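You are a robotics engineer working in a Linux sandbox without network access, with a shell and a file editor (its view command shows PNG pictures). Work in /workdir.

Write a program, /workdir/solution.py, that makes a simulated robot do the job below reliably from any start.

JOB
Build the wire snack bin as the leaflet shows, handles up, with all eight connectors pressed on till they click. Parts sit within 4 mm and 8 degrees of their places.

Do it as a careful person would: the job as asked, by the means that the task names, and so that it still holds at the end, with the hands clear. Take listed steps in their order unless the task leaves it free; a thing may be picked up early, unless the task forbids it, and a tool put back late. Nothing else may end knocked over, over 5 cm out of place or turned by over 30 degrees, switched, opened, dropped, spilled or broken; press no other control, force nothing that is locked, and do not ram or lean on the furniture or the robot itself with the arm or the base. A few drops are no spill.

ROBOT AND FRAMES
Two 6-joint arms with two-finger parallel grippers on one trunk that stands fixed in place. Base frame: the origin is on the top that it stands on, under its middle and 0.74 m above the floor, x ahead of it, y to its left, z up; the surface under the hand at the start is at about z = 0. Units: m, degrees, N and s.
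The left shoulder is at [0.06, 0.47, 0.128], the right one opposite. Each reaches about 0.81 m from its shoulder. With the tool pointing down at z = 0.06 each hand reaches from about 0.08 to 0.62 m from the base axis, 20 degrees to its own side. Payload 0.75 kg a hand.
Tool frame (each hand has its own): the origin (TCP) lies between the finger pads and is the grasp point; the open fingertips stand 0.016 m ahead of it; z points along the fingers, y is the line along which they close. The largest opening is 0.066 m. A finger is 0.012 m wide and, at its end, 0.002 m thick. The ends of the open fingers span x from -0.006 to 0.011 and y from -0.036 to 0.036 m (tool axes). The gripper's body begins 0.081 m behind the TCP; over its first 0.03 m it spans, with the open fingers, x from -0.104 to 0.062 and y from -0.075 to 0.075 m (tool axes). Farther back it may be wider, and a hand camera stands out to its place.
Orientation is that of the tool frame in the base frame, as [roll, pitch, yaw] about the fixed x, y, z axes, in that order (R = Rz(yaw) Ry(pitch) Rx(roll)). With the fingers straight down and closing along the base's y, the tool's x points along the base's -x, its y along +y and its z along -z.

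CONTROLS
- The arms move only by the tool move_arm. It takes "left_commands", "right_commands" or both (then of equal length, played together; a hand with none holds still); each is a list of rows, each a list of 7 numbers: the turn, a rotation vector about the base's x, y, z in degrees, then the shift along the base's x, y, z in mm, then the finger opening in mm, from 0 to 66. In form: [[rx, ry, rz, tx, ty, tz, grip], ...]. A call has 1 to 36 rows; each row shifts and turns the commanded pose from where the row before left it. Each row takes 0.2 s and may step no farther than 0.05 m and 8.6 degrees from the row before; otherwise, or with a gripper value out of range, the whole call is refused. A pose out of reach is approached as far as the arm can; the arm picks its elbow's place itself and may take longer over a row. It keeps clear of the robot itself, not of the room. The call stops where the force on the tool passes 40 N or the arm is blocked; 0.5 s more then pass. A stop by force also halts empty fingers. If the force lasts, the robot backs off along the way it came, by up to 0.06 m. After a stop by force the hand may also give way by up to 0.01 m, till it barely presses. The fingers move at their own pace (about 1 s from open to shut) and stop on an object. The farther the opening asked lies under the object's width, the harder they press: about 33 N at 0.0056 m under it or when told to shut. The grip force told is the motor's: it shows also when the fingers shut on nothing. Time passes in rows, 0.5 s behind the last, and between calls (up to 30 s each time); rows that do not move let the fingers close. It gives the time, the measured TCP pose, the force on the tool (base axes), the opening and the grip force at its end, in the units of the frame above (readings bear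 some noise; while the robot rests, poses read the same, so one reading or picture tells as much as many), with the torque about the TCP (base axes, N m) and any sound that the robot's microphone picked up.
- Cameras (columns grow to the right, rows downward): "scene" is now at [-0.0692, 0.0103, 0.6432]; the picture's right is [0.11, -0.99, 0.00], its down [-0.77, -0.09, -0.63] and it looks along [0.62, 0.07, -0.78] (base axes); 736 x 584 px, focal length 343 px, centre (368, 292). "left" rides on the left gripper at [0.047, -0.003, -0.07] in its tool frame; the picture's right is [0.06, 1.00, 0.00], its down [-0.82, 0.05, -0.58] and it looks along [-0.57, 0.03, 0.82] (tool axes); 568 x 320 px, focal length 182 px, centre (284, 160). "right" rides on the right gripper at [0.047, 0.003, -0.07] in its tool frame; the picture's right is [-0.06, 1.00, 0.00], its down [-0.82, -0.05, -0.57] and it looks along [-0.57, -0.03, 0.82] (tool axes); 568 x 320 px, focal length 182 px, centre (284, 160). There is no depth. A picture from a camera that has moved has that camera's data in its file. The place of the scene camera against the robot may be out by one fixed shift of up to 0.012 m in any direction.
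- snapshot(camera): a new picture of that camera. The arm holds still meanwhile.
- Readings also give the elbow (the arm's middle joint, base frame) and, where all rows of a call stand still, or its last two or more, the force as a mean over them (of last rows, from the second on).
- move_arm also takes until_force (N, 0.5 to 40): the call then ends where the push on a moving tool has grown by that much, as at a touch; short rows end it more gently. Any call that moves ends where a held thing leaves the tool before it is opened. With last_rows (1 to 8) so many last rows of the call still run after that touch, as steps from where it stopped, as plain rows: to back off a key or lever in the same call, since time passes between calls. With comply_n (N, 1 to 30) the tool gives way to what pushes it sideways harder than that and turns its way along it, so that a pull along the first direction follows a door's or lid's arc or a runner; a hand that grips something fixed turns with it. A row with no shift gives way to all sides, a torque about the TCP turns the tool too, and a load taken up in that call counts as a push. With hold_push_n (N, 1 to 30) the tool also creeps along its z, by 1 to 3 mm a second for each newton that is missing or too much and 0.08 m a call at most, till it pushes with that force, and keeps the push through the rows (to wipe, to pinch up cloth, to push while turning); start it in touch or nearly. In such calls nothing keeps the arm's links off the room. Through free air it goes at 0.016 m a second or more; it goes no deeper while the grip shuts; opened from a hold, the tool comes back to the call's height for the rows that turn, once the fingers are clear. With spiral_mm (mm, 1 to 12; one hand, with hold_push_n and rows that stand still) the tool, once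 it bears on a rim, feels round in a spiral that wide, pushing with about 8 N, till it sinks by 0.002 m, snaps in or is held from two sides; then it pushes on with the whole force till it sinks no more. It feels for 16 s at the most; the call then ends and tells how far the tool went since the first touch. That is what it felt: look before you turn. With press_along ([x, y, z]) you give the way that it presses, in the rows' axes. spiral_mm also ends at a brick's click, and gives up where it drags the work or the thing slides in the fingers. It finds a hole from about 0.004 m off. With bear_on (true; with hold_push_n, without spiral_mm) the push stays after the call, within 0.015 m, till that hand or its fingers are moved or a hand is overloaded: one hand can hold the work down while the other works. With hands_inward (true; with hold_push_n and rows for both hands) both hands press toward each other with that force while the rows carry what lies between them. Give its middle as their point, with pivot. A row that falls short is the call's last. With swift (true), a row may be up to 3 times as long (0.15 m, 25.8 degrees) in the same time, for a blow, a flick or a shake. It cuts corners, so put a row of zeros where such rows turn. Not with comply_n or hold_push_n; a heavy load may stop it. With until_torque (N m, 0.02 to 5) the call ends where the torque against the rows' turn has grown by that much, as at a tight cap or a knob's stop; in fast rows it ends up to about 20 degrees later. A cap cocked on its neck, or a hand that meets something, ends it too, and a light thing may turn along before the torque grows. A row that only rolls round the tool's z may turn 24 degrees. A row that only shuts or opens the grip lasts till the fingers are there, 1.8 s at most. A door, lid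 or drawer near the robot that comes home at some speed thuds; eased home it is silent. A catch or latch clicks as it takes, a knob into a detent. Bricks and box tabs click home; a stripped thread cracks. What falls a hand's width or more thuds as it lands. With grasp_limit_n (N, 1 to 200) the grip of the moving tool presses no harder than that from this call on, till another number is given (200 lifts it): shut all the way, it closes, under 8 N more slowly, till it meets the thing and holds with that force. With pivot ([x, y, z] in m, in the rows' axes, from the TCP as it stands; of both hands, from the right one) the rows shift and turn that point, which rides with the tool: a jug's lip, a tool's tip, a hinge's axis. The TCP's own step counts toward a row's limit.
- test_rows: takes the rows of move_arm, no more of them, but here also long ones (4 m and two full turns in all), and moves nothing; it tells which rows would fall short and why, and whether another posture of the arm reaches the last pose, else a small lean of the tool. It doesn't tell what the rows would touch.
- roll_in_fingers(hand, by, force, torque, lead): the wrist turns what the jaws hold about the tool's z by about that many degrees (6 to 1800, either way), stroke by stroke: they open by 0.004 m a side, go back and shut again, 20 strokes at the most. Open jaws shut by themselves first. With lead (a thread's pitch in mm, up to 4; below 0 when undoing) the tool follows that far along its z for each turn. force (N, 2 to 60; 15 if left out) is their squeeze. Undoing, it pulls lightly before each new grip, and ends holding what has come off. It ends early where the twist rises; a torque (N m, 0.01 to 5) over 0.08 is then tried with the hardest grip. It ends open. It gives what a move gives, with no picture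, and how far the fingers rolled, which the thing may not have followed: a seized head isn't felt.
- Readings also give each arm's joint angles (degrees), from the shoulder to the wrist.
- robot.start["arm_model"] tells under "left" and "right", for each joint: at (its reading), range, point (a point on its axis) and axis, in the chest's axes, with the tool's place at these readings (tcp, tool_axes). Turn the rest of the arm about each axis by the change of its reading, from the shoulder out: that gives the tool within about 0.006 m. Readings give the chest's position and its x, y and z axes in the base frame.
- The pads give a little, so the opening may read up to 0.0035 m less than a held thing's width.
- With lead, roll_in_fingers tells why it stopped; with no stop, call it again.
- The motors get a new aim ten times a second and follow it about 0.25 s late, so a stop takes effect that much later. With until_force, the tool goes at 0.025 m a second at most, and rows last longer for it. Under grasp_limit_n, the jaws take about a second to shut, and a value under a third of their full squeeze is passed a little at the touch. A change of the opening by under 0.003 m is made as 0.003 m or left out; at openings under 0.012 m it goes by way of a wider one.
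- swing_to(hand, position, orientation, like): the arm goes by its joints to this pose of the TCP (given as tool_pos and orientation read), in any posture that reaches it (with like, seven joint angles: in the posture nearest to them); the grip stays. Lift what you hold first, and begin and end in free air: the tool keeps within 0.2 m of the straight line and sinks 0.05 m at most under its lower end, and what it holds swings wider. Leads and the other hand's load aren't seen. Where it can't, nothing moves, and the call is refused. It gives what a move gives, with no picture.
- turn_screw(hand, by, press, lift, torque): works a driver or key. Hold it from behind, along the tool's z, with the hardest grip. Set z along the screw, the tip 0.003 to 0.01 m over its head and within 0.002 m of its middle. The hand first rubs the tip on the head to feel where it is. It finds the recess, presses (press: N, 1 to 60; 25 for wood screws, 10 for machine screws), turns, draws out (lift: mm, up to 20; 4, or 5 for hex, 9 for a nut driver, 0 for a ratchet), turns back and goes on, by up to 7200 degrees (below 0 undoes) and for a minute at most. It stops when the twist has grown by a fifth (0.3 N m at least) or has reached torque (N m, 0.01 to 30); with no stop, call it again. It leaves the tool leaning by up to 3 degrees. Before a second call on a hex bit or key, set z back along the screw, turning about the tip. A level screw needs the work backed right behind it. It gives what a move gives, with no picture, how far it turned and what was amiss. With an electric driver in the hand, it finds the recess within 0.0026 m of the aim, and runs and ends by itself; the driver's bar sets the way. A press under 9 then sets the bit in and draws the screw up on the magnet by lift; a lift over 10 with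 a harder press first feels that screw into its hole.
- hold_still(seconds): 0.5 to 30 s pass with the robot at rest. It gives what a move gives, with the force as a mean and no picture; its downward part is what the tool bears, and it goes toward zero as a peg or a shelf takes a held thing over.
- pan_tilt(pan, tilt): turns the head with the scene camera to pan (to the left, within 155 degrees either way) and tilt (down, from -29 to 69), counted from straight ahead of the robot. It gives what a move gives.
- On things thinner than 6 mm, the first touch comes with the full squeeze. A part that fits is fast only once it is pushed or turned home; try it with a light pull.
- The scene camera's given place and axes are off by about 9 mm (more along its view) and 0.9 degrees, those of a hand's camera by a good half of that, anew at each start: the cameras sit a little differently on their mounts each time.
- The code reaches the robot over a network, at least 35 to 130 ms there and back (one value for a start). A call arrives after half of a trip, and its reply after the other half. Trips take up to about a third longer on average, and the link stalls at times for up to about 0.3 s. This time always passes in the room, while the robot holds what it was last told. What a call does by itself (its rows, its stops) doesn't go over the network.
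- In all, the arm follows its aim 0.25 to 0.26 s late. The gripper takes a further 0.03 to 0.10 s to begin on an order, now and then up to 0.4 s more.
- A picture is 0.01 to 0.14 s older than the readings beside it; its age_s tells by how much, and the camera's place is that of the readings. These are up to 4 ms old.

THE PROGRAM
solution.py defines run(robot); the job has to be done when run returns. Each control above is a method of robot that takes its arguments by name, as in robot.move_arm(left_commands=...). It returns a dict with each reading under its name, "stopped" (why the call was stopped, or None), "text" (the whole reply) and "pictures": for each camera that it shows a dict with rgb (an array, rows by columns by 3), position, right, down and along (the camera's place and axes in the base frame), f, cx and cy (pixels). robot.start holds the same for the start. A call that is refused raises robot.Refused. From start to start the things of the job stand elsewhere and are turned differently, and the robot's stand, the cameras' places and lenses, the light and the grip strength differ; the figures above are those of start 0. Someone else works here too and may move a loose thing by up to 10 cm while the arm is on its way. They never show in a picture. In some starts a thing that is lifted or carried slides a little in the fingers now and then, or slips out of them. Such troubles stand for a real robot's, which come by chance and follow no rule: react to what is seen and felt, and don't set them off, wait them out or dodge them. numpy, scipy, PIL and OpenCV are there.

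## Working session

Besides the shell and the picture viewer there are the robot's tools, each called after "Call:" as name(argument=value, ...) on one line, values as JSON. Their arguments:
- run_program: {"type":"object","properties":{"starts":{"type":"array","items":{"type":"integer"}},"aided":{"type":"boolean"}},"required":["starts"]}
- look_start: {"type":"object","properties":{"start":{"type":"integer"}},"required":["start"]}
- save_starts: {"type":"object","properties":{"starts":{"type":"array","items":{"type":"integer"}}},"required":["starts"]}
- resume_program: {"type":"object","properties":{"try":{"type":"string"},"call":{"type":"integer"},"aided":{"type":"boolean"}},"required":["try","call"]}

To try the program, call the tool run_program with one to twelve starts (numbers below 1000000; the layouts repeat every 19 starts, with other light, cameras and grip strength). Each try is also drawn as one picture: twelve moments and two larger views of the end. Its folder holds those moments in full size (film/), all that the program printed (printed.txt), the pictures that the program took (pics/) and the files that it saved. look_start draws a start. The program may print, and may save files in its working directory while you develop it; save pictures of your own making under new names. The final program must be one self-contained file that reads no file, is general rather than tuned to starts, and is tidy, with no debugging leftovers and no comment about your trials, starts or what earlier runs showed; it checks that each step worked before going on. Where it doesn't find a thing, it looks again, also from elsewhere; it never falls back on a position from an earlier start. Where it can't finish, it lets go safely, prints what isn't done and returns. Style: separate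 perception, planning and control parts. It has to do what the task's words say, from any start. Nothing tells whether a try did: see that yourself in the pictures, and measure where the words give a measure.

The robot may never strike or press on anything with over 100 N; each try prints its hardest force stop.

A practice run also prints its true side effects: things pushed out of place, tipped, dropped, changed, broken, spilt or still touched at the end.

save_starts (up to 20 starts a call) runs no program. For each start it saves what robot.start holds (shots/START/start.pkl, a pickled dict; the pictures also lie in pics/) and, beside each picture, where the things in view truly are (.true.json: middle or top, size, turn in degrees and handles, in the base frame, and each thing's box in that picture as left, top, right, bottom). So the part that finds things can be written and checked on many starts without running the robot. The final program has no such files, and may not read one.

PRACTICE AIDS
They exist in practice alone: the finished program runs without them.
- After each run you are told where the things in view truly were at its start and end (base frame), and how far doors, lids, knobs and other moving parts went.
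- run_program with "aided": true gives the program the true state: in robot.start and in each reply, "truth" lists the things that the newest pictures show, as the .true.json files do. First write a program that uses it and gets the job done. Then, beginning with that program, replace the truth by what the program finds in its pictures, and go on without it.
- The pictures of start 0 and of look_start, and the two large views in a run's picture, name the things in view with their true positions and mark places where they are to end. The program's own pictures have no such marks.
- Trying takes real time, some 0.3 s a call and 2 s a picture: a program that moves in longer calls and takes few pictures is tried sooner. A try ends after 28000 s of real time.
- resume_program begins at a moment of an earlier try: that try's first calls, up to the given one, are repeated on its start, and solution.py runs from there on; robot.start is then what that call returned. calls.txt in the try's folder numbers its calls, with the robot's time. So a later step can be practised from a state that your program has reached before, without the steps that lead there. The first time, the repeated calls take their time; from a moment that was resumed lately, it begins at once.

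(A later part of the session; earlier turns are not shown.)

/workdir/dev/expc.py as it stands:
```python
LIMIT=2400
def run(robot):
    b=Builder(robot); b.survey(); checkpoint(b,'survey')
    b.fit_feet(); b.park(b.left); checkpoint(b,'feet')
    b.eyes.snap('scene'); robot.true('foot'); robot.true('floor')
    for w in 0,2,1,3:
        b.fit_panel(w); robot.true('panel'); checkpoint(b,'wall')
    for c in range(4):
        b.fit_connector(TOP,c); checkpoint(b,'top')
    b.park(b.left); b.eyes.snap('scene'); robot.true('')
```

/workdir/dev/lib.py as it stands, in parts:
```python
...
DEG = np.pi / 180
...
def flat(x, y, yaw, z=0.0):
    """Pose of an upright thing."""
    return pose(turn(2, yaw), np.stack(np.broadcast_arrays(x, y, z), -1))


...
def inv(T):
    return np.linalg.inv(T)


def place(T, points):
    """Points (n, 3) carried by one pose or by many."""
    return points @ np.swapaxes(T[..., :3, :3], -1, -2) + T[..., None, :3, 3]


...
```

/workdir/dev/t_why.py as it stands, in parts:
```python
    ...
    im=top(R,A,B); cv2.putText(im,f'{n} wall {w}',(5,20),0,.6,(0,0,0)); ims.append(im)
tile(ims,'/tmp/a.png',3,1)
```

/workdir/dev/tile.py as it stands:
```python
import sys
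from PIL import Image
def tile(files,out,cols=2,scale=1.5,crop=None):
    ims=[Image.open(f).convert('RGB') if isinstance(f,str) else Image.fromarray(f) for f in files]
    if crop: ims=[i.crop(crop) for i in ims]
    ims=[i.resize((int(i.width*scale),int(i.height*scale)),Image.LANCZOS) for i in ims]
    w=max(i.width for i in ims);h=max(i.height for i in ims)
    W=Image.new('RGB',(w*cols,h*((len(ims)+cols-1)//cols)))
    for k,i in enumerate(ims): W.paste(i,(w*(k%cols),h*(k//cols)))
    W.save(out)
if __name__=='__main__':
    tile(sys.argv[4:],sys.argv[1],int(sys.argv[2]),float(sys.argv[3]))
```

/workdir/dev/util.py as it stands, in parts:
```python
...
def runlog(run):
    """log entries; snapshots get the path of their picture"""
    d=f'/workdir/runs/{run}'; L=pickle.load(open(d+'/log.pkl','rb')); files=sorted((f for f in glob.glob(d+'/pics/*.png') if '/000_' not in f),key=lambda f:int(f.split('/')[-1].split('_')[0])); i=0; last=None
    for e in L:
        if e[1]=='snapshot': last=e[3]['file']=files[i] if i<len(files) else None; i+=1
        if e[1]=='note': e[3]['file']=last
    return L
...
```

```bash
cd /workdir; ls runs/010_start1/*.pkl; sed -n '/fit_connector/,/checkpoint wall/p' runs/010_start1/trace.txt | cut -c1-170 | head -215
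```

```text
runs/010_start1/ck_168.pkl
runs/010_start1/ck_218.pkl
runs/010_start1/ck_263.pkl
runs/010_start1/ck_315.pkl
runs/010_start1/ck_365.pkl
runs/010_start1/ck_396.pkl
runs/010_start1/ck_423.pkl
runs/010_start1/ck_44.pkl
runs/010_start1/ck_454.pkl
runs/010_start1/ck_484.pkl
runs/010_start1/log.pkl
runs/010_start1/start.pkl
44 fit_connector foot connector 2 wall 98 cpu 12
44 fetch_connector foot connector wall 98 cpu 12
   46 sight_connector left#21 True [0.07 0.05 0.35 0.15 0.16 0.33]
46 take left wall 106 cpu 13
   54 sight_floor left#22 True [ 0.02 -0.31  0.01] cost 38 n 1
   54 sight_held_connector left#22 True [-0.09 -0.68  0.02 -0.41 -0.06  1.13]
54 sink left wall 119 cpu 13
      55 [ 0.23 -0.11 -0.15 -1.05  1.08 19.55] F [ 1.  -1.8  2. ] w 34.9
      56 [ 0.26  0.19 -0.03 -1.68  0.84 16.39] F [-0.7  0.9  1. ] w 34.9
      57 [ 0.12  0.31 -0.13 -1.34  0.11 13.74] F [-0.6  0.   1. ] w 34.9
      58 [-0.25 -0.03  0.11  1.23 -1.12 11.1 ] F [ 1.  -0.2  0.6] w 34.9
      59 [-0.18  0.01  0.27  0.92 -0.43  9.68] F [ 0.7 -0.9  1.6] w 34.9
      60 [-0.09 -0.08 -0.25  0.64 -0.24  8.42] F [ 0.9 -1.   2.3] w 34.9
      61 [-0.22 -0.17 -0.33  0.67 -0.44  6.85] F [-0.9  1.9  7.1] w 34.9
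      62 [-0.29 -0.2  -0.35  0.8  -0.64  5.18] F [-4.4  4.5 12.9] w 34.9
62 press left wall 130 cpu 13
      63 [-0.55 -0.43 -0.32  1.42 -0.67  4.45] F [-0.3  1.4 15.4] w 34.9
      64 [-0.62 -0.44 -0.33  1.2  -0.56  4.45] F [ 1.2 -2.1 14.9] w 34.9
      65 [-0.67 -0.52 -0.33  1.34 -0.53  4.  ] F [ 2.8 -2.1 15.5] w 34.9
      66 [-0.84 -0.31  2.64  1.21 -0.32  2.01] F [ 6.5 -6.1 15.4] w 34.9
   ! 67 heard: snap
      67 [-0.89 -0.17 -1.68  1.02 -0.34 -0.15] F [ 0.9 -3.4 17.9] w 35.2
      68 [-0.84 -0.2  -1.98  0.75 -0.2  -0.32] F [-0.5 -2.5 26.1] w 34.9
      69 [-0.67 -0.32 -0.68  0.68 -0.37 -0.64] F [-0.9  0.2  8.1] w 34.9
69 let_go left wall 142 cpu 14
      70 [-0.09  0.38 -0.13 -1.42  1.86 -2.92] F [0.4 0.6 0.9] w 48.0
71 drag_floor wall 144 cpu 14
   73 sight_floor left#23 True [ 0.01 -0.08 -0.05] cost 51 n 1
73 take left wall 153 cpu 17
82 let_go left wall 172 cpu 17
84 find_floor wall 174 cpu 17
   86 sight_floor left#24 True [0.63 0.44 1.94] cost 52 n 2
   88 sight_floor left#25 True [ 0.02  0.03 -0.  ] cost 53 n 2
88 fit_connector foot connector 1 wall 184 cpu 19
88 fetch_connector foot connector wall 184 cpu 19
   90 sight_connector left#26 True [-0.08 -0.15 -3.1  -0.28 -0.2   0.38]
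90 take left wall 190 cpu 20
   98 sight_floor left#27 True [-0.    0.22  0.01] cost 58 n 2
   98 sight_held_connector left#27 True [-1.59 -0.55 -5.07 -0.47 -0.12  0.56]
98 sink left wall 201 cpu 21
      99 [-0.24 -0.27  0.13 -0.39 -0.41 20.54] F [ 0.9 -0.2  1.2] w 34.9
      100 [-0.06  0.08  0.12 -0.9   0.22 16.92] F [ 0.1 -0.1  0.3] w 34.9
      101 [-0.15 -0.03 -0.24  0.2  -0.3  14.78] F [ 0.9 -0.4  1.2] w 34.9
      102 [-0.02  0.31 -0.33 -0.09  0.21 10.  ] F [ 0.4 -0.3  1.1] w 34.9
      103 [-0.34  0.05 -0.01  0.01 -0.13  8.29] F [-0.9  0.7  4.3] w 34.9
      104 [-0.37 -0.1  -0.08  0.05 -0.01  6.73] F [-4.2  1.7  7.9] w 34.9
      105 [-0.55 -0.51 -0.11  1.15 -0.32  5.35] F [-3.2  2.5 11.7] w 34.9
105 press left wall 211 cpu 21
      106 [-0.67 -0.61 -0.12  1.16 -0.11  4.4 ] F [ 0.4 -1.  14.6] w 34.9
      107 [-0.66 -0.62 -0.15  1.2  -0.12  4.4 ] F [ 2.6 -1.1 15.3] w 34.9
      108 [-0.56 -0.71 -0.23  1.09  0.27  4.38] F [ 5.5 -3.1 17.6] w 34.9
      109 [-0.72 -0.91  2.51  1.06 -0.06  3.74] F [ 3.4 -0.8 18. ] w 34.9
   ! 110 heard: snap
      110 [-0.94 -0.14 -1.77 -0.25  0.47 -0.03] F [ 3.5 -3.4 23.8] w 34.9
      111 [-0.82 -0.4  -2.3  -0.09  0.19 -0.67] F [ 7.5 -4.  25.9] w 34.9
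      112 [-0.64 -0.01 -0.51 -0.77  0.44 -1.13] F [-1.3  1.   2.7] w 34.9
112 let_go left wall 224 cpu 21
      113 [-0.36  0.35  0.02 -1.33  1.53 -3.43] F [-0.8  0.4  1.3] w 47.7
114 fit_connector foot connector 3 wall 228 cpu 21
114 fetch_connector foot connector wall 228 cpu 21
   116 sight_connector left#28 True [-0.15 -0.14  0.03 -0.24 -0.27  0.85]
116 take left wall 233 cpu 21
   124 sight_floor left#29 True [0.06 0.14 0.21] cost 79 n 2
   124 sight_held_connector left#29 True [-0.04 -0.8  -0.45 -0.09  0.24  0.61]
124 sink left wall 251 cpu 22
      125 [-0.07  0.02 -0.27 -1.93 -1.32 22.17] F [0.9 0.3 1.1] w 34.9
      126 [ 0.11 -0.08 -0.32 -1.61 -0.68 18.25] F [ 1.  -1.   0.4] w 34.9
      127 [-0.04 -0.38 -0.06 -0.36 -1.18 14.58] F [ 1.3 -1.3  0.7] w 34.9
      128 [ 0.27 -0.6   0.38  0.81  0.34 10.66] F [-0.2 -0.2  1.2] w 34.9
      129 [ 0.46 -0.54  0.36  0.64  0.66  8.42] F [ 0.8 -0.3  3.9] w 34.9
      130 [ 0.59 -0.52  0.03  0.6   0.69  6.08] F [-1.   3.6  8.5] w 34.9
130 press left wall 264 cpu 22
      131 [ 0.66 -0.66 -0.29  0.68  0.73  5.21] F [1.5 1.  9.8] w 34.9
      132 [ 0.63 -0.75 -0.01  0.66  0.95  4.04] F [ 3.7 -4.2 14.2] w 34.9
      133 [ 0.66 -0.79 -0.19  0.71  1.13  3.77] F [ 3.6 -5.2 17.4] w 34.9
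   ! 134 heard: snap
      134 [ 0.71 -0.42  2.45  0.99  1.35 -0.61] F [ 5.1 -6.1 21. ] w 34.9
      135 [ 0.71 -0.45  2.62  1.08  1.52 -0.85] F [ 3.2 -4.2 24.4] w 34.9
      136 [ 0.88 -0.48  0.39  0.26  1.12 -1.14] F [-0.7  3.2  2.2] w 34.9
136 let_go left wall 277 cpu 22
      137 [ 1.14 -0.26 -0.04 -0.96  1.39 -2.77] F [-2.2  2.   0.2] w 48.0
138 fit_connector foot connector 0 wall 280 cpu 22
138 fetch_connector foot connector wall 280 cpu 22
   140 sight_connector left#30 True [-0.05  0.    1.33 -0.48  0.09  0.67]
140 take left wall 288 cpu 22
   148 sight_floor left#31 False [0. 0. 0.] cost 79 n 2
148 watch wall 310 cpu 22
   150 sight_floor right#32 True [-0.   -0.11  0.03] cost 81 n 2
   151 sight_held_connector left#31 True [ 0.38 -1.26  0.39  0.58  0.    0.2 ]
151 sink left wall 329 cpu 23
      152 [-0.58  0.08 -0.37 -0.71 -1.39 23.47] F [ 1.7 -0.9  1.5] w 34.6
      153 [-0.11 -0.03  0.01  0.04 -0.34 18.37] F [ 0.2 -0.6  1.8] w 34.6
      154 [ 0.52  0.13 -0.12 -1.34  0.26 12.67] F [-0.8  1.7  0.8] w 34.6
      155 [ 0.1  -0.58 -0.05  1.14 -0.86 10.1 ] F [0.9 0.  1.6] w 34.6
      156 [ 0.12 -0.53  0.11  0.82 -0.69  8.54] F [ 2.4 -1.9  2.2] w 34.6
      157 [ 0.08 -0.57  0.2   0.79 -0.71  6.95] F [ 1.2 -0.9  5.2] w 34.6
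      158 [ 0.08 -0.57  0.21  0.83 -0.68  6.89] F [ 2.5 -0.4  6.8] w 34.6
      159 [-0.01 -0.62  0.3   0.91 -0.84  5.48] F [ 0.6  0.1 10.6] w 34.6
159 press left wall 348 cpu 23
      160 [-0.05 -0.69  0.33  0.92 -0.64  3.91] F [ 0.7  2.3 16.6] w 34.6
      161 [-0.18 -0.73  0.39  1.   -0.91  4.02] F [-3.4  3.8 12. ] w 34.6
      162 [-0.11 -0.82  0.47  0.97 -0.53  2.03] F [ 1.9 -3.1 14.8] w 34.6
   ! 163 heard: snap
      163 [-0.01 -0.9   2.32  0.86  0.07  0.21] F [ 4.9 -2.8 23.5] w 34.6
      164 [ 0.01 -0.91  2.6   1.11  0.12 -0.08] F [ 2.6 -0.7 21.9] w 34.6
      165 [ 0.12 -0.48  0.98  0.14 -0.04 -0.37] F [-1.7  2.4  2.5] w 34.6
165 let_go left wall 362 cpu 23
      166 [ 0.77  0.13  0.21 -1.93  1.85 -6.12] F [-3.2  3.6  1.4] w 47.7
checkpoint feet 168
   TRUTH foot connector [331. 280.  24.] y87.0 t0.0 z[0.006, 0.041]; foot connector [479.  58.  24.] y90.0 t1.0 z[0.006, 0.041]; foot connector [481. 278.  24.] y89.0 t0.
   TRUTH wire floor panel [405. 169.   8.] y89.0 t0.0 z[0.0, 0.016];
169 fit_panel 0 wall 372 cpu 23
169 fetch_panel long panel wall 372 cpu 23
   172 sight_panel True [-0.12 -0.48  0.27 -3.69  1.96  1.62]
172 take right wall 382 cpu 23
178 hand_over wall 394 cpu 23
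   181 sight_held_panel True [ 0.24  3.89  0.21  6.83 -1.42  5.38]
183 take left wall 431 cpu 24
188 let_go right wall 445 cpu 24
   193 sight_held_panel True [-0.8   0.54 -0.13  2.1   1.38 -1.74]
194 watch wall 471 cpu 25
   197 sight_floor right#40 True [0.   0.05 0.06] cost 84 n 2
   197 sight_held_panel True [ 0.75 -0.27  0.16 -2.08 -0.8  -2.47]
197 sink left wall 482 cpu 26
      198 [ 0.09  0.53  0.   -0.36  0.51 33.3 ] F [ 5.6 -2.4  0.2] w 3.2
      199 [ 0.18 -0.21 -0.31  0.85  0.6  28.5 ] F [ 5.3 -3.4  0.2] w 3.2
      200 [ 0.18 -0.16 -0.01  0.04  0.46 25.72] F [ 5.7 -3.4 -0.8] w 3.2
      201 [ 0.1  -0.35  0.16  0.55  0.13 23.71] F [ 5.8 -2.6  0.9] w 3.2
      202 [ 0.16 -0.37 -0.11 -0.16  0.26 19.95] F [ 5.4 -3.1  0.2] w 3.2
      203 [ 0.1  -0.72 -0.06  0.22 -0.1  14.2 ] F [ 5.8 -2.8 -0.5] w 3.2
      204 [ 0.1  -0.84 -0.17 -0.1   0.22 11.23] F [ 5.9 -2.5  0.4] w 3.2
      205 [ 0.09 -0.99 -0.15  0.07  0.4   7.77] F [ 5.3 -2.   0. ] w 3.2
      206 [ 0.08 -1.13 -0.16  0.14  0.76  4.74] F [ 5.2 -2.9 -0.1] w 3.2
      207 [ 0.02 -1.42 -0.2   0.42  0.49  1.18] F [ 5.8 -2.7  0.4] w 3.2
      208 [-0.16 -1.85 -0.07  0.7   0.33 -0.02] F [ 5.4 -1.4  2.3] w 3.2
      209 [-0.39 -2.25 -0.05  1.31 -0.05 -0.04] F [ 4.4 -0.8  5.5] w 3.2
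      210 [-0.7  -2.84 -0.24  2.13 -0.6  -0.18] F [ 4.2 -0.8  7. ] w 3.2
210 press left wall 513 cpu 26
      211 [-0.73 -3.11 -0.12  1.92 -0.7  -0.16] F [ 3.  -0.7  8.9] w 3.2
      212 [-0.68 -3.08 -0.2   0.74 -0.61  0.02] F [ 8.4 -3.4 11.1] w 3.2
      213 [-0.72 -3.17 -0.26  0.99 -0.72 -0.04] F [ 2.2 -0.2  5. ] w 3.2
213 let_go left wall 520 cpu 26
      214 [-0.71 -3.16 -0.26  0.92 -0.72 -0.11] F [ 1.5 -0.8  1. ] w 30.1
   217 sight_wall True [ 3.38 -0.17 -0.28  1.04 -0.21  1.09]
   TRUTH wire floor panel [405. 169.   8.] y89.0 t0.0 z[0.0, 0.016]; long wire panel [476. 168.  89.] y-91.0 t3.0 z[0.02, 0.158]; short wire panel [ 492. -238.   62.] y17
checkpoint wall 218
365 fit_connector top connector 0 wall 983 cpu 36
365 fetch_connector top connector wall 983 cpu 36
   368 sight_connector left#74 True [-0.09 -0.06  0.13  0.04  0.08  0.06]
368 take left wall 992 cpu 37
   376 sight_floor left#75 False [0. 0. 0.] cost 120 n 2
376 watch wall 1012 cpu 37
   378 sight_floor right#76 True [-0.02  0.07 -0.06] cost 140 n 2
   379 sight_held_connector left#75 True [-0.51  0.42 -1.1  -0.23  0.18  0.18]
379 sink left wall 1023 cpu 37
      380 [ 0.16 -0.03 -0.03  0.98  0.47 29.48] F [ 0.8 -1.3  1.1] w 34.6
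      381 [ 0.21  0.29 -0.03  0.14  0.66 27.72] F [ 1.3 -1.5  1.3] w 34.6
      382 [ 0.2   0.56 -0.02 -0.57  0.51 25.72] F [ 0.9 -2.2  1.9] w 34.6
      383 [ 0.2   0.58  0.   -0.23  0.1  21.5 ] F [ 1.5 -1.1  1.5] w 34.6
      384 [-0.35  0.13  0.02  1.55 -1.85 20.87] F [ 2.3 -2.3  9.6] w 34.6
384 press left wall 1028 cpu 37
      385 [-0.79 -0.17  0.03  1.84 -2.89 20.81] F [ 3.8 -3.7 15.7] w 34.6
      386 [-0.75 -0.18  0.04  2.38 -1.84 20.92] F [ 4.4 -3.3 18.8] w 34.6
      387 [-0.63  0.04  0.32  2.43 -0.62 18.7 ] F [ 1.1 -1.5 19.5] w 34.6
      388 [-0.54 -0.15  3.02  3.56  1.19 18.25] F [ 4.  -4.1 25.3] w 34.6
      389 [-0.8  -0.   -1.53  3.81  1.82 18.37] F [-0.1  0.4 22. ] w 34.9
      390 [-0.45  0.01 -0.15  3.04  2.12 17.04] F [ 3.7 -5.3 29.6] w 34.9
      391 [-0.22  0.3   0.25  1.81  2.93 14.33] F [ 2.4 -4.1 26.9] w 35.2
      392 [0.28 0.62 3.96 0.8  4.11 9.26] F [-0.8 -1.5 24.7] w 35.2
      393 [ 0.53  1.49 -1.78 -0.59  4.32  2.36] F [ 2.2 -4.7 26.1] w 35.5
      394 [ 0.74  1.32 -0.45 -0.16  2.08  5.43] F [-3.8  3.2 -2. ] w 34.9
394 let_go left wall 1054 cpu 37
      395 [ 0.76  1.19 -0.27 -0.09  1.63  6.38] F [-0.1  0.6  0.2] w 48.0
checkpoint top 396
396 fit_connector top connector 1 wall 1058 cpu 37
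396 fetch_connector top connector wall 1058 cpu 37
   398 sight_connector left#77 True [-0.    0.04  0.75 -0.51  0.34  0.15]
398 take left wall 1064 cpu 38
   406 sight_floor left#78 True [-0.03  0.11  0.12] cost 163 n 2
   406 sight_held_connector left#78 True [ 0.04  0.43  0.66  1.07 -0.14 -0.32]
406 sink left wall 1080 cpu 38
      407 [ 0.19  0.39 -0.11 -0.49  0.38 29.05] F [ 1.3 -0.3  1.4] w 34.6
      408 [ 0.26  0.56 -0.1  -0.85  0.67 27.85] F [ 0.9 -0.3  0.8] w 34.6
      409 [ 0.22  0.33 -0.08 -0.47  0.57 24.9 ] F [0.7 0.5 1.4] w 34.6
      410 [-0.48  0.01 -0.15  0.22 -0.94 21.59] F [ 1.3 -0.1  5.2] w 34.6
      411 [-0.98 -0.57 -0.14  2.02 -2.45 21.13] F [ 2.4 -1.6 13.5] w 34.6
411 press left wall 1088 cpu 38
      412 [-1.   -0.6  -0.13  1.76 -2.35 21.32] F [ 0.2 -0.3 11.2] w 34.6
      413 [-0.99 -0.67  0.03  1.48 -2.08 21.18] F [ 0.3  0.9 16.7] w 34.6
      414 [-0.91 -0.54 -0.09  0.9  -1.88 21.09] F [ 1.6 -1.  23.1] w 34.6
      415 [-1.27 -0.5   2.57  0.14 -2.13 21.1 ] F [ 3.8 -1.3 25.3] w 34.6
      416 [-0.61 -1.09 -2.57 -0.27  0.95 21.18] F [-0.8  0.9 18.7] w 34.6
      417 [-0.94 -0.58 -0.04 -0.75  0.25 21.2 ] F [ 2.8 -0.9 28. ] w 34.6
      418 [-0.84 -0.52 -0.11 -1.4  -0.09 19.48] F [ 4.  -1.6 26.7] w 35.2
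      419 [-0.51  0.05  3.48 -3.68  0.78 12.76] F [ 2.9  0.3 25.7] w 35.2
      420 [ 0.21  1.23 -3.2  -5.63  4.47  4.37] F [-0.7  0.5 23. ] w 34.9
      421 [ 0.09  1.46 -0.01 -3.72  2.84  6.98] F [-2.8  1.  -1. ] w 34.9
421 let_go left wall 1124 cpu 38
      422 [ 0.37  1.25 -0.07 -3.32  2.7   7.48] F [-3.6  1.4 -1.1] w 47.7
checkpoint top 423
423 fit_connector top connector 2 wall 1129 cpu 38
423 fetch_connector top connector wall 1129 cpu 38
   425 sight_connector left#79 True [-0.11  0.02  0.02 -0.03  0.04 -0.68]
425 take left wall 1135 cpu 39
   433 sight_floor left#80 False [0. 0. 0.] cost 163 n 2
433 watch wall 1151 cpu 39
   435 sight_floor right#81 True [-0.02  0.01  0.04] cost 180 n 2
   436 sight_held_connector left#80 True [ 0.12 -1.94  1.56  1.92  0.44 -5.06]
436 sink left wall 1162 cpu 40
      437 [-0.04 -0.19 -0.16 -1.93  0.9  30.21] F [-2.6  1.8 -1.2] w 34.6
      438 [ 0.29 -0.08  0.25 -0.   -0.74 29.  ] F [-1.1  1.3 -1.5] w 34.6
      439 [ 0.46  0.36 -0.   -0.1  -1.44 26.63] F [-2.9  1.5  0.9] w 34.6
      440 [ 0.67  0.43 -0.14  0.52 -1.35 26.46] F [-5.1  1.8  5.4] w 34.6
      441 [ 0.77  0.36 -0.28  0.82 -1.28 26.57] F [-3.5  0.9  7.4] w 34.6
      442 [ 0.88  0.4  -0.02  1.05 -1.29 26.53] F [-3.6  1.1 11.3] w 34.6
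```

View /workdir/runs/010_start1/film.png

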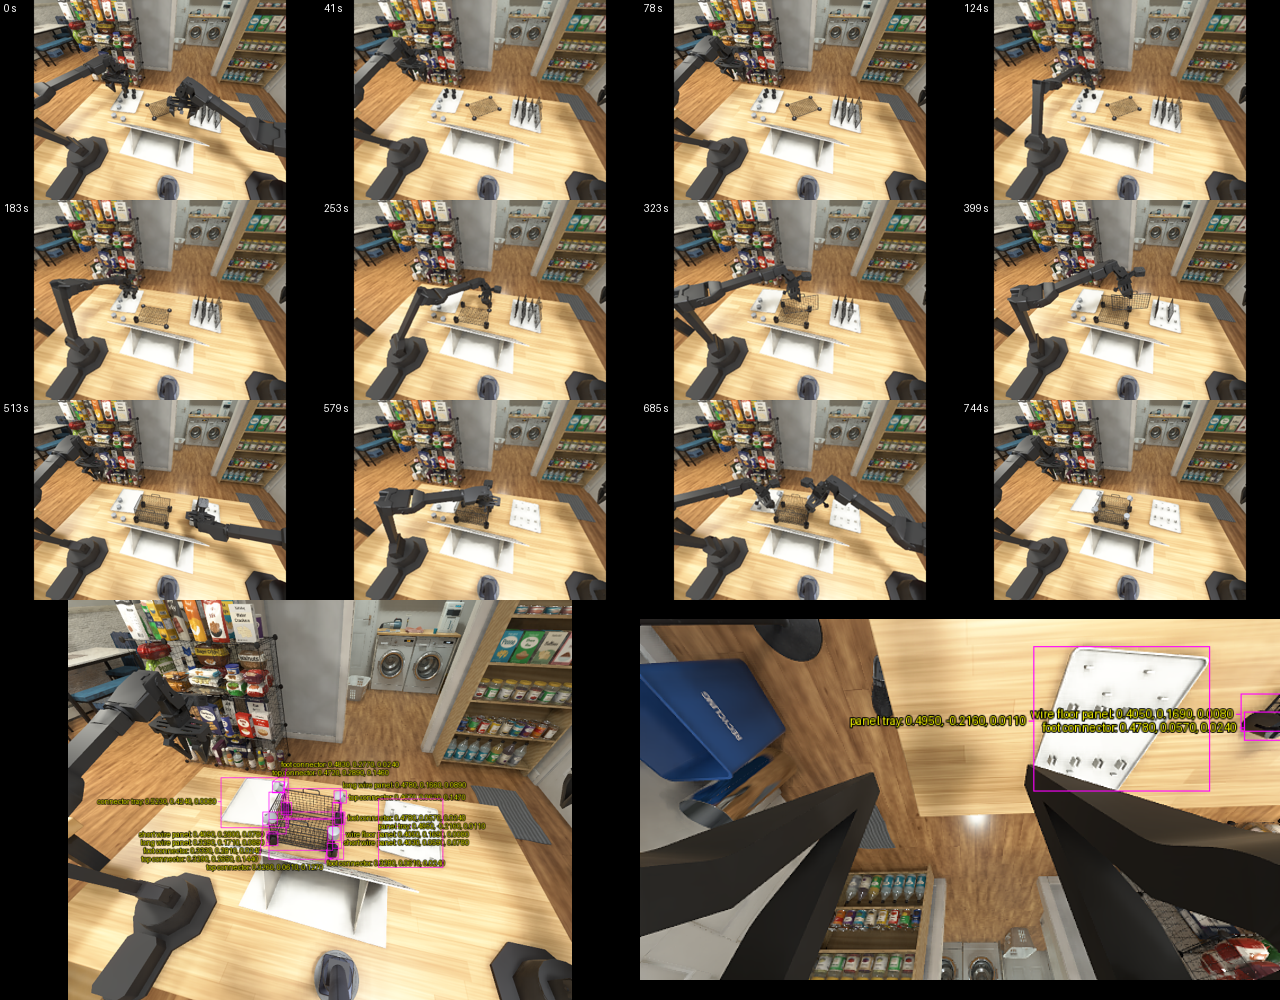

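```bash
cd /workdir; sed -n '/^219 fit_panel/,/checkpoint wall 365/p' runs/010_start1/trace.txt | cut -c1-130 | grep -v '^      [0-9]' ; sed -n '/^442 press/,$p' runs/010_start1/trace.txt | cut -c1-130; python - <<'P'
import sys; sys.path.insert(0,'/workdir/dev')
from util import *
L=runlog('010_start1')
for e in L:
    if e[1]=='snapshot' and e[0]>360 and e[3].get('truth'):
        tr={}
        fl=[t for t in e[3]['truth'] if 'floor' in t['name']]
        if not fl: continue
        F=flat(*fl[0]['centre'][:2],fl[0]['yaw']*DEG)
        print(e[0],e[2]['camera'],' '.join('%s%s t%d;'%(t['name'][:1],np.round(place(inv(F),np.array([t['centre']]))[0]*1000).astype(int),t['tilt']) for t in e[3]['truth'] if t['name'][:3] in('lon','sho','top')))
P
```

```text
442 press left wall 1175 cpu 40
      443 [ 1.11  0.27 -0.13  1.38 -0.66 26.46] F [-3.   1.2 12.8] w 34.6
      444 [ 1.11  0.39 -0.08  1.29 -0.7  26.28] F [-3.   0.4 16.1] w 34.6
      445 [ 1.21  0.36 -0.19  1.5  -0.54 26.25] F [-0.8  0.  20.7] w 34.6
      446 [ 0.98  0.62  2.68  1.46 -0.31 25.61] F [ 0.   0.8 26.2] w 34.9
      447 [ 1.35  0.34 -2.66  1.18  0.41 25.1 ] F [-2.2 -0.1 22.9] w 34.6
      448 [ 1.01  0.57 -0.33  1.38  0.02 24.59] F [ 0.4 -0.1 26.9] w 34.9
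      449 [ 1.15  0.51 -0.05  1.37  0.34 24.06] F [-0.3  0.1 27.5] w 34.9
      450 [ 1.18  1.    3.88  0.49  0.55 20.05] F [ 1.4 -0.8 27.6] w 35.2
      451 [ 2.04  0.84 -3.65  0.65  1.15 15.85] F [-1.4  0.1 24.6] w 34.9
      452 [ 2.03  1.85  0.03  0.33  2.23 15.98] F [-1.9  1.8  0.4] w 34.9
452 let_go left wall 1218 cpu 40
      453 [ 2.1   1.85  0.03  0.5   1.92 15.83] F [-0.4 -0.3  0.7] w 47.7
checkpoint top 454
454 fit_connector top connector 3 wall 1229 cpu 40
454 fetch_connector top connector wall 1229 cpu 40
   456 sight_connector left#82 True [-0.12 -0.07  0.19 -0.49  0.21  0.37]
456 take left wall 1233 cpu 40
   464 sight_floor left#83 True [-0.02 -0.1   0.06] cost 202 n 2
   464 sight_held_connector left#83 True [-0.33  0.7  -0.51 -0.12  0.12  0.62]
464 sink left wall 1250 cpu 40
      465 [-0.39 -0.49  0.11  1.69 -1.88 35.64] F [ 2.1 -4.3  0.6] w 34.6
      466 [-0.5  -0.54 -0.01  0.94 -1.06 29.46] F [ 3.  -5.1  0.8] w 34.6
      467 [-0.4  -0.21 -0.03  0.05  0.42 26.92] F [ 2.7 -4.9  1.5] w 34.6
      468 [-0.68 -0.26 -0.1  -0.26  0.15 22.97] F [ 2.6 -3.1  1.3] w 34.6
      469 [-0.87 -0.38 -0.14 -0.14 -0.1  20.93] F [ 2.4 -3.9  0.5] w 34.6
      470 [-1.15 -0.53 -0.19  0.08  0.38 14.74] F [ 2.5 -4.1  0.4] w 34.6
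      471 [-1.22 -0.56 -0.3  -0.34  0.72 12.43] F [ 2.  -3.2  0.8] w 34.6
      472 [-1.62 -0.79 -0.4  -0.23  0.11  8.81] F [ 3.1 -4.1  0.7] w 34.6
      473 [-1.92 -0.97 -0.52 -0.44  0.09  3.9 ] F [ 2.  -3.8  0.7] w 34.6
      474 [-2.1  -1.02 -0.47 -0.74  0.29  2.17] F [ 1.6 -3.   2.9] w 34.6
      475 [-3.11 -1.46 -0.37 -0.44  0.31  1.88] F [ 1.6 -1.8  6.1] w 34.6
      476 [-3.48 -1.63 -0.29 -0.04 -0.2   1.68] F [ 0.2 -0.9  8. ] w 34.6
      477 [-4.44 -2.34 -0.35  0.38 -0.81  1.48] F [0.3 0.  9.5] w 34.6
477 press left wall 1282 cpu 41
      478 [-4.46 -2.51 -0.75 -0.16  0.08 -0.27] F [ 1.7 -4.8 12.1] w 34.6
      479 [-4.28 -2.41 -0.94 -1.54  0.29 -1.05] F [ 2.  -4.9 13. ] w 34.6
   ! 480 heard: snap
      480 [-3.96 -2.29 -1.28 -2.61  1.28 -2.67] F [  3.9 -10.4  14.6] w 34.9
      481 [-3.91 -2.34 -1.32 -3.03  1.3  -2.8 ] F [ 3.1 -7.5 22.9] w 34.9
      482 [-4.04 -2.31 -1.28 -2.97  0.73 -2.62] F [-0.8  0.3  2. ] w 34.9
482 let_go left wall 1306 cpu 41
      483 [-4.1  -2.28 -0.87 -2.17  1.17 -2.53] F [-0.6  1.2  0.5] w 48.0
checkpoint top 484
   TRUTH wire floor panel [405. 169.   8.] y89.0 t0.0 z[0.0, 0.016]; long wire panel [478. 166.  89.] y-91.0 t3.0 z[0.02, 0.158]; 
363 right l[  1 -72  89] t3; s[110   0  78] t0; l[ 1 75 89] t0; s[-110    0   78] t0; t[206  88  15] t0; t[319 -82  19] t0; t[288  74  15] t0; t[291  -9  19] t0;
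364 left l[  1 -72  89] t3; s[110   0  78] t0; l[ 1 75 89] t0; s[-110    0   78] t0; t[206  88  15] t0; t[319 -82  19] t0; t[288  74  15] t0; t[291  -9  19] t0;
368 left l[  1 -72  89] t3; s[110   0  78] t0; l[ 1 75 89] t0; s[-110    0   78] t0; t[206  88  15] t0; t[319 -82  19] t0; t[288  74  15] t0; t[291  -9  19] t0;
376 left l[  1 -72  89] t3; s[110   0  78] t0; l[ 1 75 89] t0; s[-110    0   78] t0; t[206  88  15] t0; t[319 -82  19] t0; t[-114  -67  168] t1; t[291  -9  19] t0;
378 right l[  1 -72  89] t3; s[110   0  78] t0; l[ 1 75 89] t0; s[-110    0   78] t0; t[206  88  15] t0; t[319 -82  19] t0; t[-114  -67  166] t1; t[291  -9  19] t0;
398 left l[  1 -72  89] t3; s[110   0  78] t0; l[ 1 75 89] t0; s[-109    0   78] t0; t[206  88  15] t0; t[319 -82  19] t0; t[-103  -66  148] t34; t[291  -9  19] t0;
406 left l[  1 -72  89] t3; s[110   0  78] t0; l[ 1 75 89] t0; s[-109    0   78] t0; t[106 -70 169] t1; t[319 -82  19] t0; t[-103  -66  148] t34; t[291  -9  19] t0;
425 left l[ -1 -73  89] t2; s[111   0  78] t0; l[ 1 75 89] t0; s[-110    0   78] t0; t[118 -63 147] t37; t[319 -82  19] t0; t[-104  -66  148] t34; t[291  -9  19] t0;
433 left l[ -1 -73  89] t2; s[111   0  78] t0; l[ 1 75 89] t0; s[-110    0   78] t0; t[118 -63 147] t37; t[108  77 173] t2; t[-104  -66  148] t34; t[291  -9  19] t0;
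435 right l[ -1 -73  89] t2; s[111   0  78] t0; l[ 1 75 89] t0; s[-110    0   78] t0; t[118 -63 147] t37; t[108  78 172] t2; t[-104  -66  148] t34; t[291  -9  19] t0;
456 left l[ -1 -72  89] t2; s[111   0  78] t1; l[ 1 74 89] t1; s[-110    0   78] t0; t[121 -64 147] t40; t[ 95  72 144] t53; t[-104  -66  148] t34; t[291  -9  19] t0;
464 left l[ -1 -72  89] t2; s[111   0  78] t1; l[ 1 74 89] t1; s[-110    0   78] t0; t[121 -64 147] t40; t[ 95  72 144] t53; t[-104  -66  148] t34; t[-109   77  163] t1;
486 scene l[ -2 -73  89] t3; s[111  -2  78] t2; l[ 1 76 89] t1; s[-110    0   78] t0; t[121 -65 146] t43; t[ 95  78 144] t53; t[-106  -64  147] t34; t[-109   77  127] t1;
```

```bash
cd /workdir; sed -n '/checkpoint feet/,$p' runs/010_start7/trace.txt | cut -c1-150 | head -70; grep -c snap runs/010_start7/trace.txt
```

```text
checkpoint feet 164
   TRUTH foot connector [547. 130.  24.] y-88.0 t0.0 z[0.006, 0.041]; foot connector [541. 280.  24.] y-178.0 t1.0 z[0.006, 0.042]; foot connector [32
   TRUTH wire floor panel [434. 201.   8.] y2.0 t0.0 z[0.0, 0.016];
165 fit_panel 0 wall 331 cpu 20
165 fetch_panel long panel wall 331 cpu 20
   168 sight_panel True [-0.01  0.24 -0.19  5.38 -0.41 -1.01]
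168 take right wall 338 cpu 20
174 hand_over wall 349 cpu 20
   176 sight_held_panel True [ 0.25 -0.2   0.19 -0.06 -1.33  1.5 ]
178 take left wall 379 cpu 21
183 let_go right wall 394 cpu 21
   188 sight_held_panel True [-0.03  0.65 -0.59  1.56 -0.68 -0.93]
189 watch wall 418 cpu 21
   192 sight_floor right#39 True [ 0.71 -1.5  -0.34] cost 108 n 3
   192 sight_held_panel True [-0.11 -0.55  0.31 -1.41  1.22 -1.05]
192 sink left wall 431 cpu 22
      193 [ 0.21 -0.15  0.3   0.7   1.69 30.76] F [0.3 0.3 0.4] w 3.1
      194 [-0.09  0.11  0.37 -0.65  0.41 28.58] F [0.7 0.6 1.8] w 3.1
      195 [-0.13  0.1   0.3   0.16 -0.11 25.41] F [ 0.  -0.3  1.2] w 3.1
      196 [ 0.02  0.41 -0.14  0.47 -0.1  22.17] F [-0.4 -0.8  1.4] w 3.1
      197 [-0.12  0.23 -0.18  0.29  0.24 17.02] F [0.1 0.9 2.5] w 3.1
      198 [-0.13  0.21 -0.17 -0.41  0.64 13.37] F [-0.3  0.3  0.9] w 3.1
      199 [-0.15  0.17 -0.23 -0.24  0.59  9.27] F [-0.1 -0.8  0.9] w 3.1
      200 [-0.14  0.15 -0.19  0.59  0.42  5.32] F [-0.4  0.   1.8] w 3.1
      201 [-0.11  0.19 -0.24 -0.04  1.37  1.92] F [-0.4 -0.7  0.9] w 3.1
      202 [-0.31 -0.01 -0.21  0.53  0.57  0.38] F [-2.6  0.1  8.6] w 3.1
202 press left wall 456 cpu 23
      203 [-0.51 -0.21 -0.17  0.92  0.    0.17] F [-0.6  0.8 14.7] w 3.1
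      204 [-0.47 -0.16 -0.12  0.75  0.34  0.22] F [-0.8 -0.1 14.1] w 3.1
      205 [-0.51 -0.06 -0.33  0.6   0.5   0.17] F [-3.5  0.3  8.7] w 3.1
205 let_go left wall 463 cpu 23
      206 [-0.44  0.23  0.03  0.12  0.52 -2.42] F [-0.4 -0.4  0.8] w 30.1
   209 sight_wall True [ 0.23 -0.04 -0.17  0.63 -0.09 -0.01]
   TRUTH wire floor panel [434. 201.   8.] y2.0 t0.0 z[0.0, 0.016]; long wire panel [431. 275.  89.] y2.0 t0.0 z[0.02, 0.158]; short wire panel [ 515.
checkpoint wall 210
210 fit_panel 2 wall 476 cpu 23
211 fetch_panel long panel wall 479 cpu 23
   214 sight_panel False [0. 0. 0. 0. 0. 0.]
214 find_panels wall 485 cpu 24
   218 sight_panels None
   221 sight_panel False [0. 0. 0. 0. 0. 0.]
221 find_panels wall 505 cpu 26
   225 sight_panels None
   228 sight_panel False [0. 0. 0. 0. 0. 0.]
228 find_panels wall 521 cpu 28
   232 sight_panels None
   TROUBLE in fetch_panel no long panel can be gripped
   TROUBLE in fit_panel no long panel can be gripped
Traceback (most recent call last):
  File "solution.py", line 1895, in run
    try: _run(SPY)
         ~~~~^^^^^
  File "solution.py", line 1804, in run
    b.fit_panel(w); robot.true('panel'); checkpoint(b,'wall')
    ~~~~~~~~~~~^^^
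  File "solution.py", line 1879, in w
    try: return f(s,*a,**k)
                ~^^^^^^^^^^
  File "solution.py", line 1740, in fit_panel
    relay = self.fetch_panel(kind, wall_seat(wall))
  File "solution.py", line 1879, in w
    try: return f(s,*a,**k)
                ~^^^^^^^^^^
  File "solution.py", line 1715, in fetch_panel
    raise Trouble("no %s can be gripped" % kind.name)
lib.Trouble: no long panel can be gripped

4
```

```bash
cd /workdir; python - <<'P'
import sys; sys.path.insert(0,'/workdir/dev')
from util import *
import util
def last_overlay(run,idx,s=2,crop=None,by=None):
    L=runlog(run); f=[e[3]['file'] for e in L if e[1]=='snapshot'][idx-1]
    img=cv2.resize(cv2.imread(f)[...,::-1],None,fx=s,fy=s,interpolation=cv2.INTER_CUBIC)
    es=[e for e in L if e[1]=='match' and e[2]==idx and (by is None or e[3]['by'] in by)]
    if es:
        for u in (es[-1][3]['uv']+.5)*s-.5: cv2.circle(img,(int(round(u[0]*8)),int(round(u[1]*8))),6,(0,255,0),-1,cv2.LINE_AA,3)
    if crop: img=img[crop[1]*s:crop[3]*s,crop[0]*s:crop[2]*s].copy()
    cv2.putText(img,'#%d '%idx+(' %.2f'%es[-1][3]['share'] if es else ''),(4,14),0,.45,(0,255,255),1); return img
import inspect
open('dev/util.py','a').write('''def last_overlay(run,idx,s=2,crop=None,by=None):
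    L=runlog(run); f=[e[3]['file'] for e in L if e[1]=='snapshot'][idx-1]
    img=cv2.resize(cv2.imread(f)[...,::-1],None,fx=s,fy=s,interpolation=cv2.INTER_CUBIC)
    es=[e for e in L if e[1]=='match' and e[2]==idx and (by is None or e[3]['by'] in by)]
    if es:
        for u in (es[-1][3]['uv']+.5)*s-.5: cv2.circle(img,(int(round(u[0]*8)),int(round(u[1]*8))),6,(0,255,0),-1,cv2.LINE_AA,3)
    if crop: img=img[crop[1]*s:crop[3]*s,crop[0]*s:crop[2]*s].copy()
    cv2.putText(img,'#%d '%idx+(' %.2f'%es[-1][3]['share'] if es else ''),(4,14),0,.45,(0,255,255),1); return img
def snaps(run): return [(i+1,e[0],e[2]['camera']) for i,e in enumerate(e for e in runlog(run) if e[1]=='snapshot')]
''')
L=runlog('010_start7'); print([(i+1,e[0],e[2]['camera']) for i,e in enumerate(e for e in L if e[1]=='snapshot')][30:46])
tile([last_overlay('010_start7',43,3,(150,0,430,220)),last_overlay('010_start7',44,3,(330,130,610,350)),last_overlay('010_start1',80,3,(150,0,430,220)),last_overlay('010_start1',83,3,(150,0,430,220))],'/tmp/a.png',2,1)
P
```

```text
[(31, 147, 'left'), (32, 165, 'scene'), (33, 167, 'right'), (34, 168, 'scene'), (35, 176, 'scene'), (36, 178, 'left'), (37, 187, 'scene'), (38, 188, 'left'), (39, 191, 'right'), (40, 192, 'left'), (41, 208, 'right'), (42, 209, 'left'), (43, 213, 'right'), (44, 214, 'scene'), (45, 216, 'right'), (46, 218, 'right')]
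```

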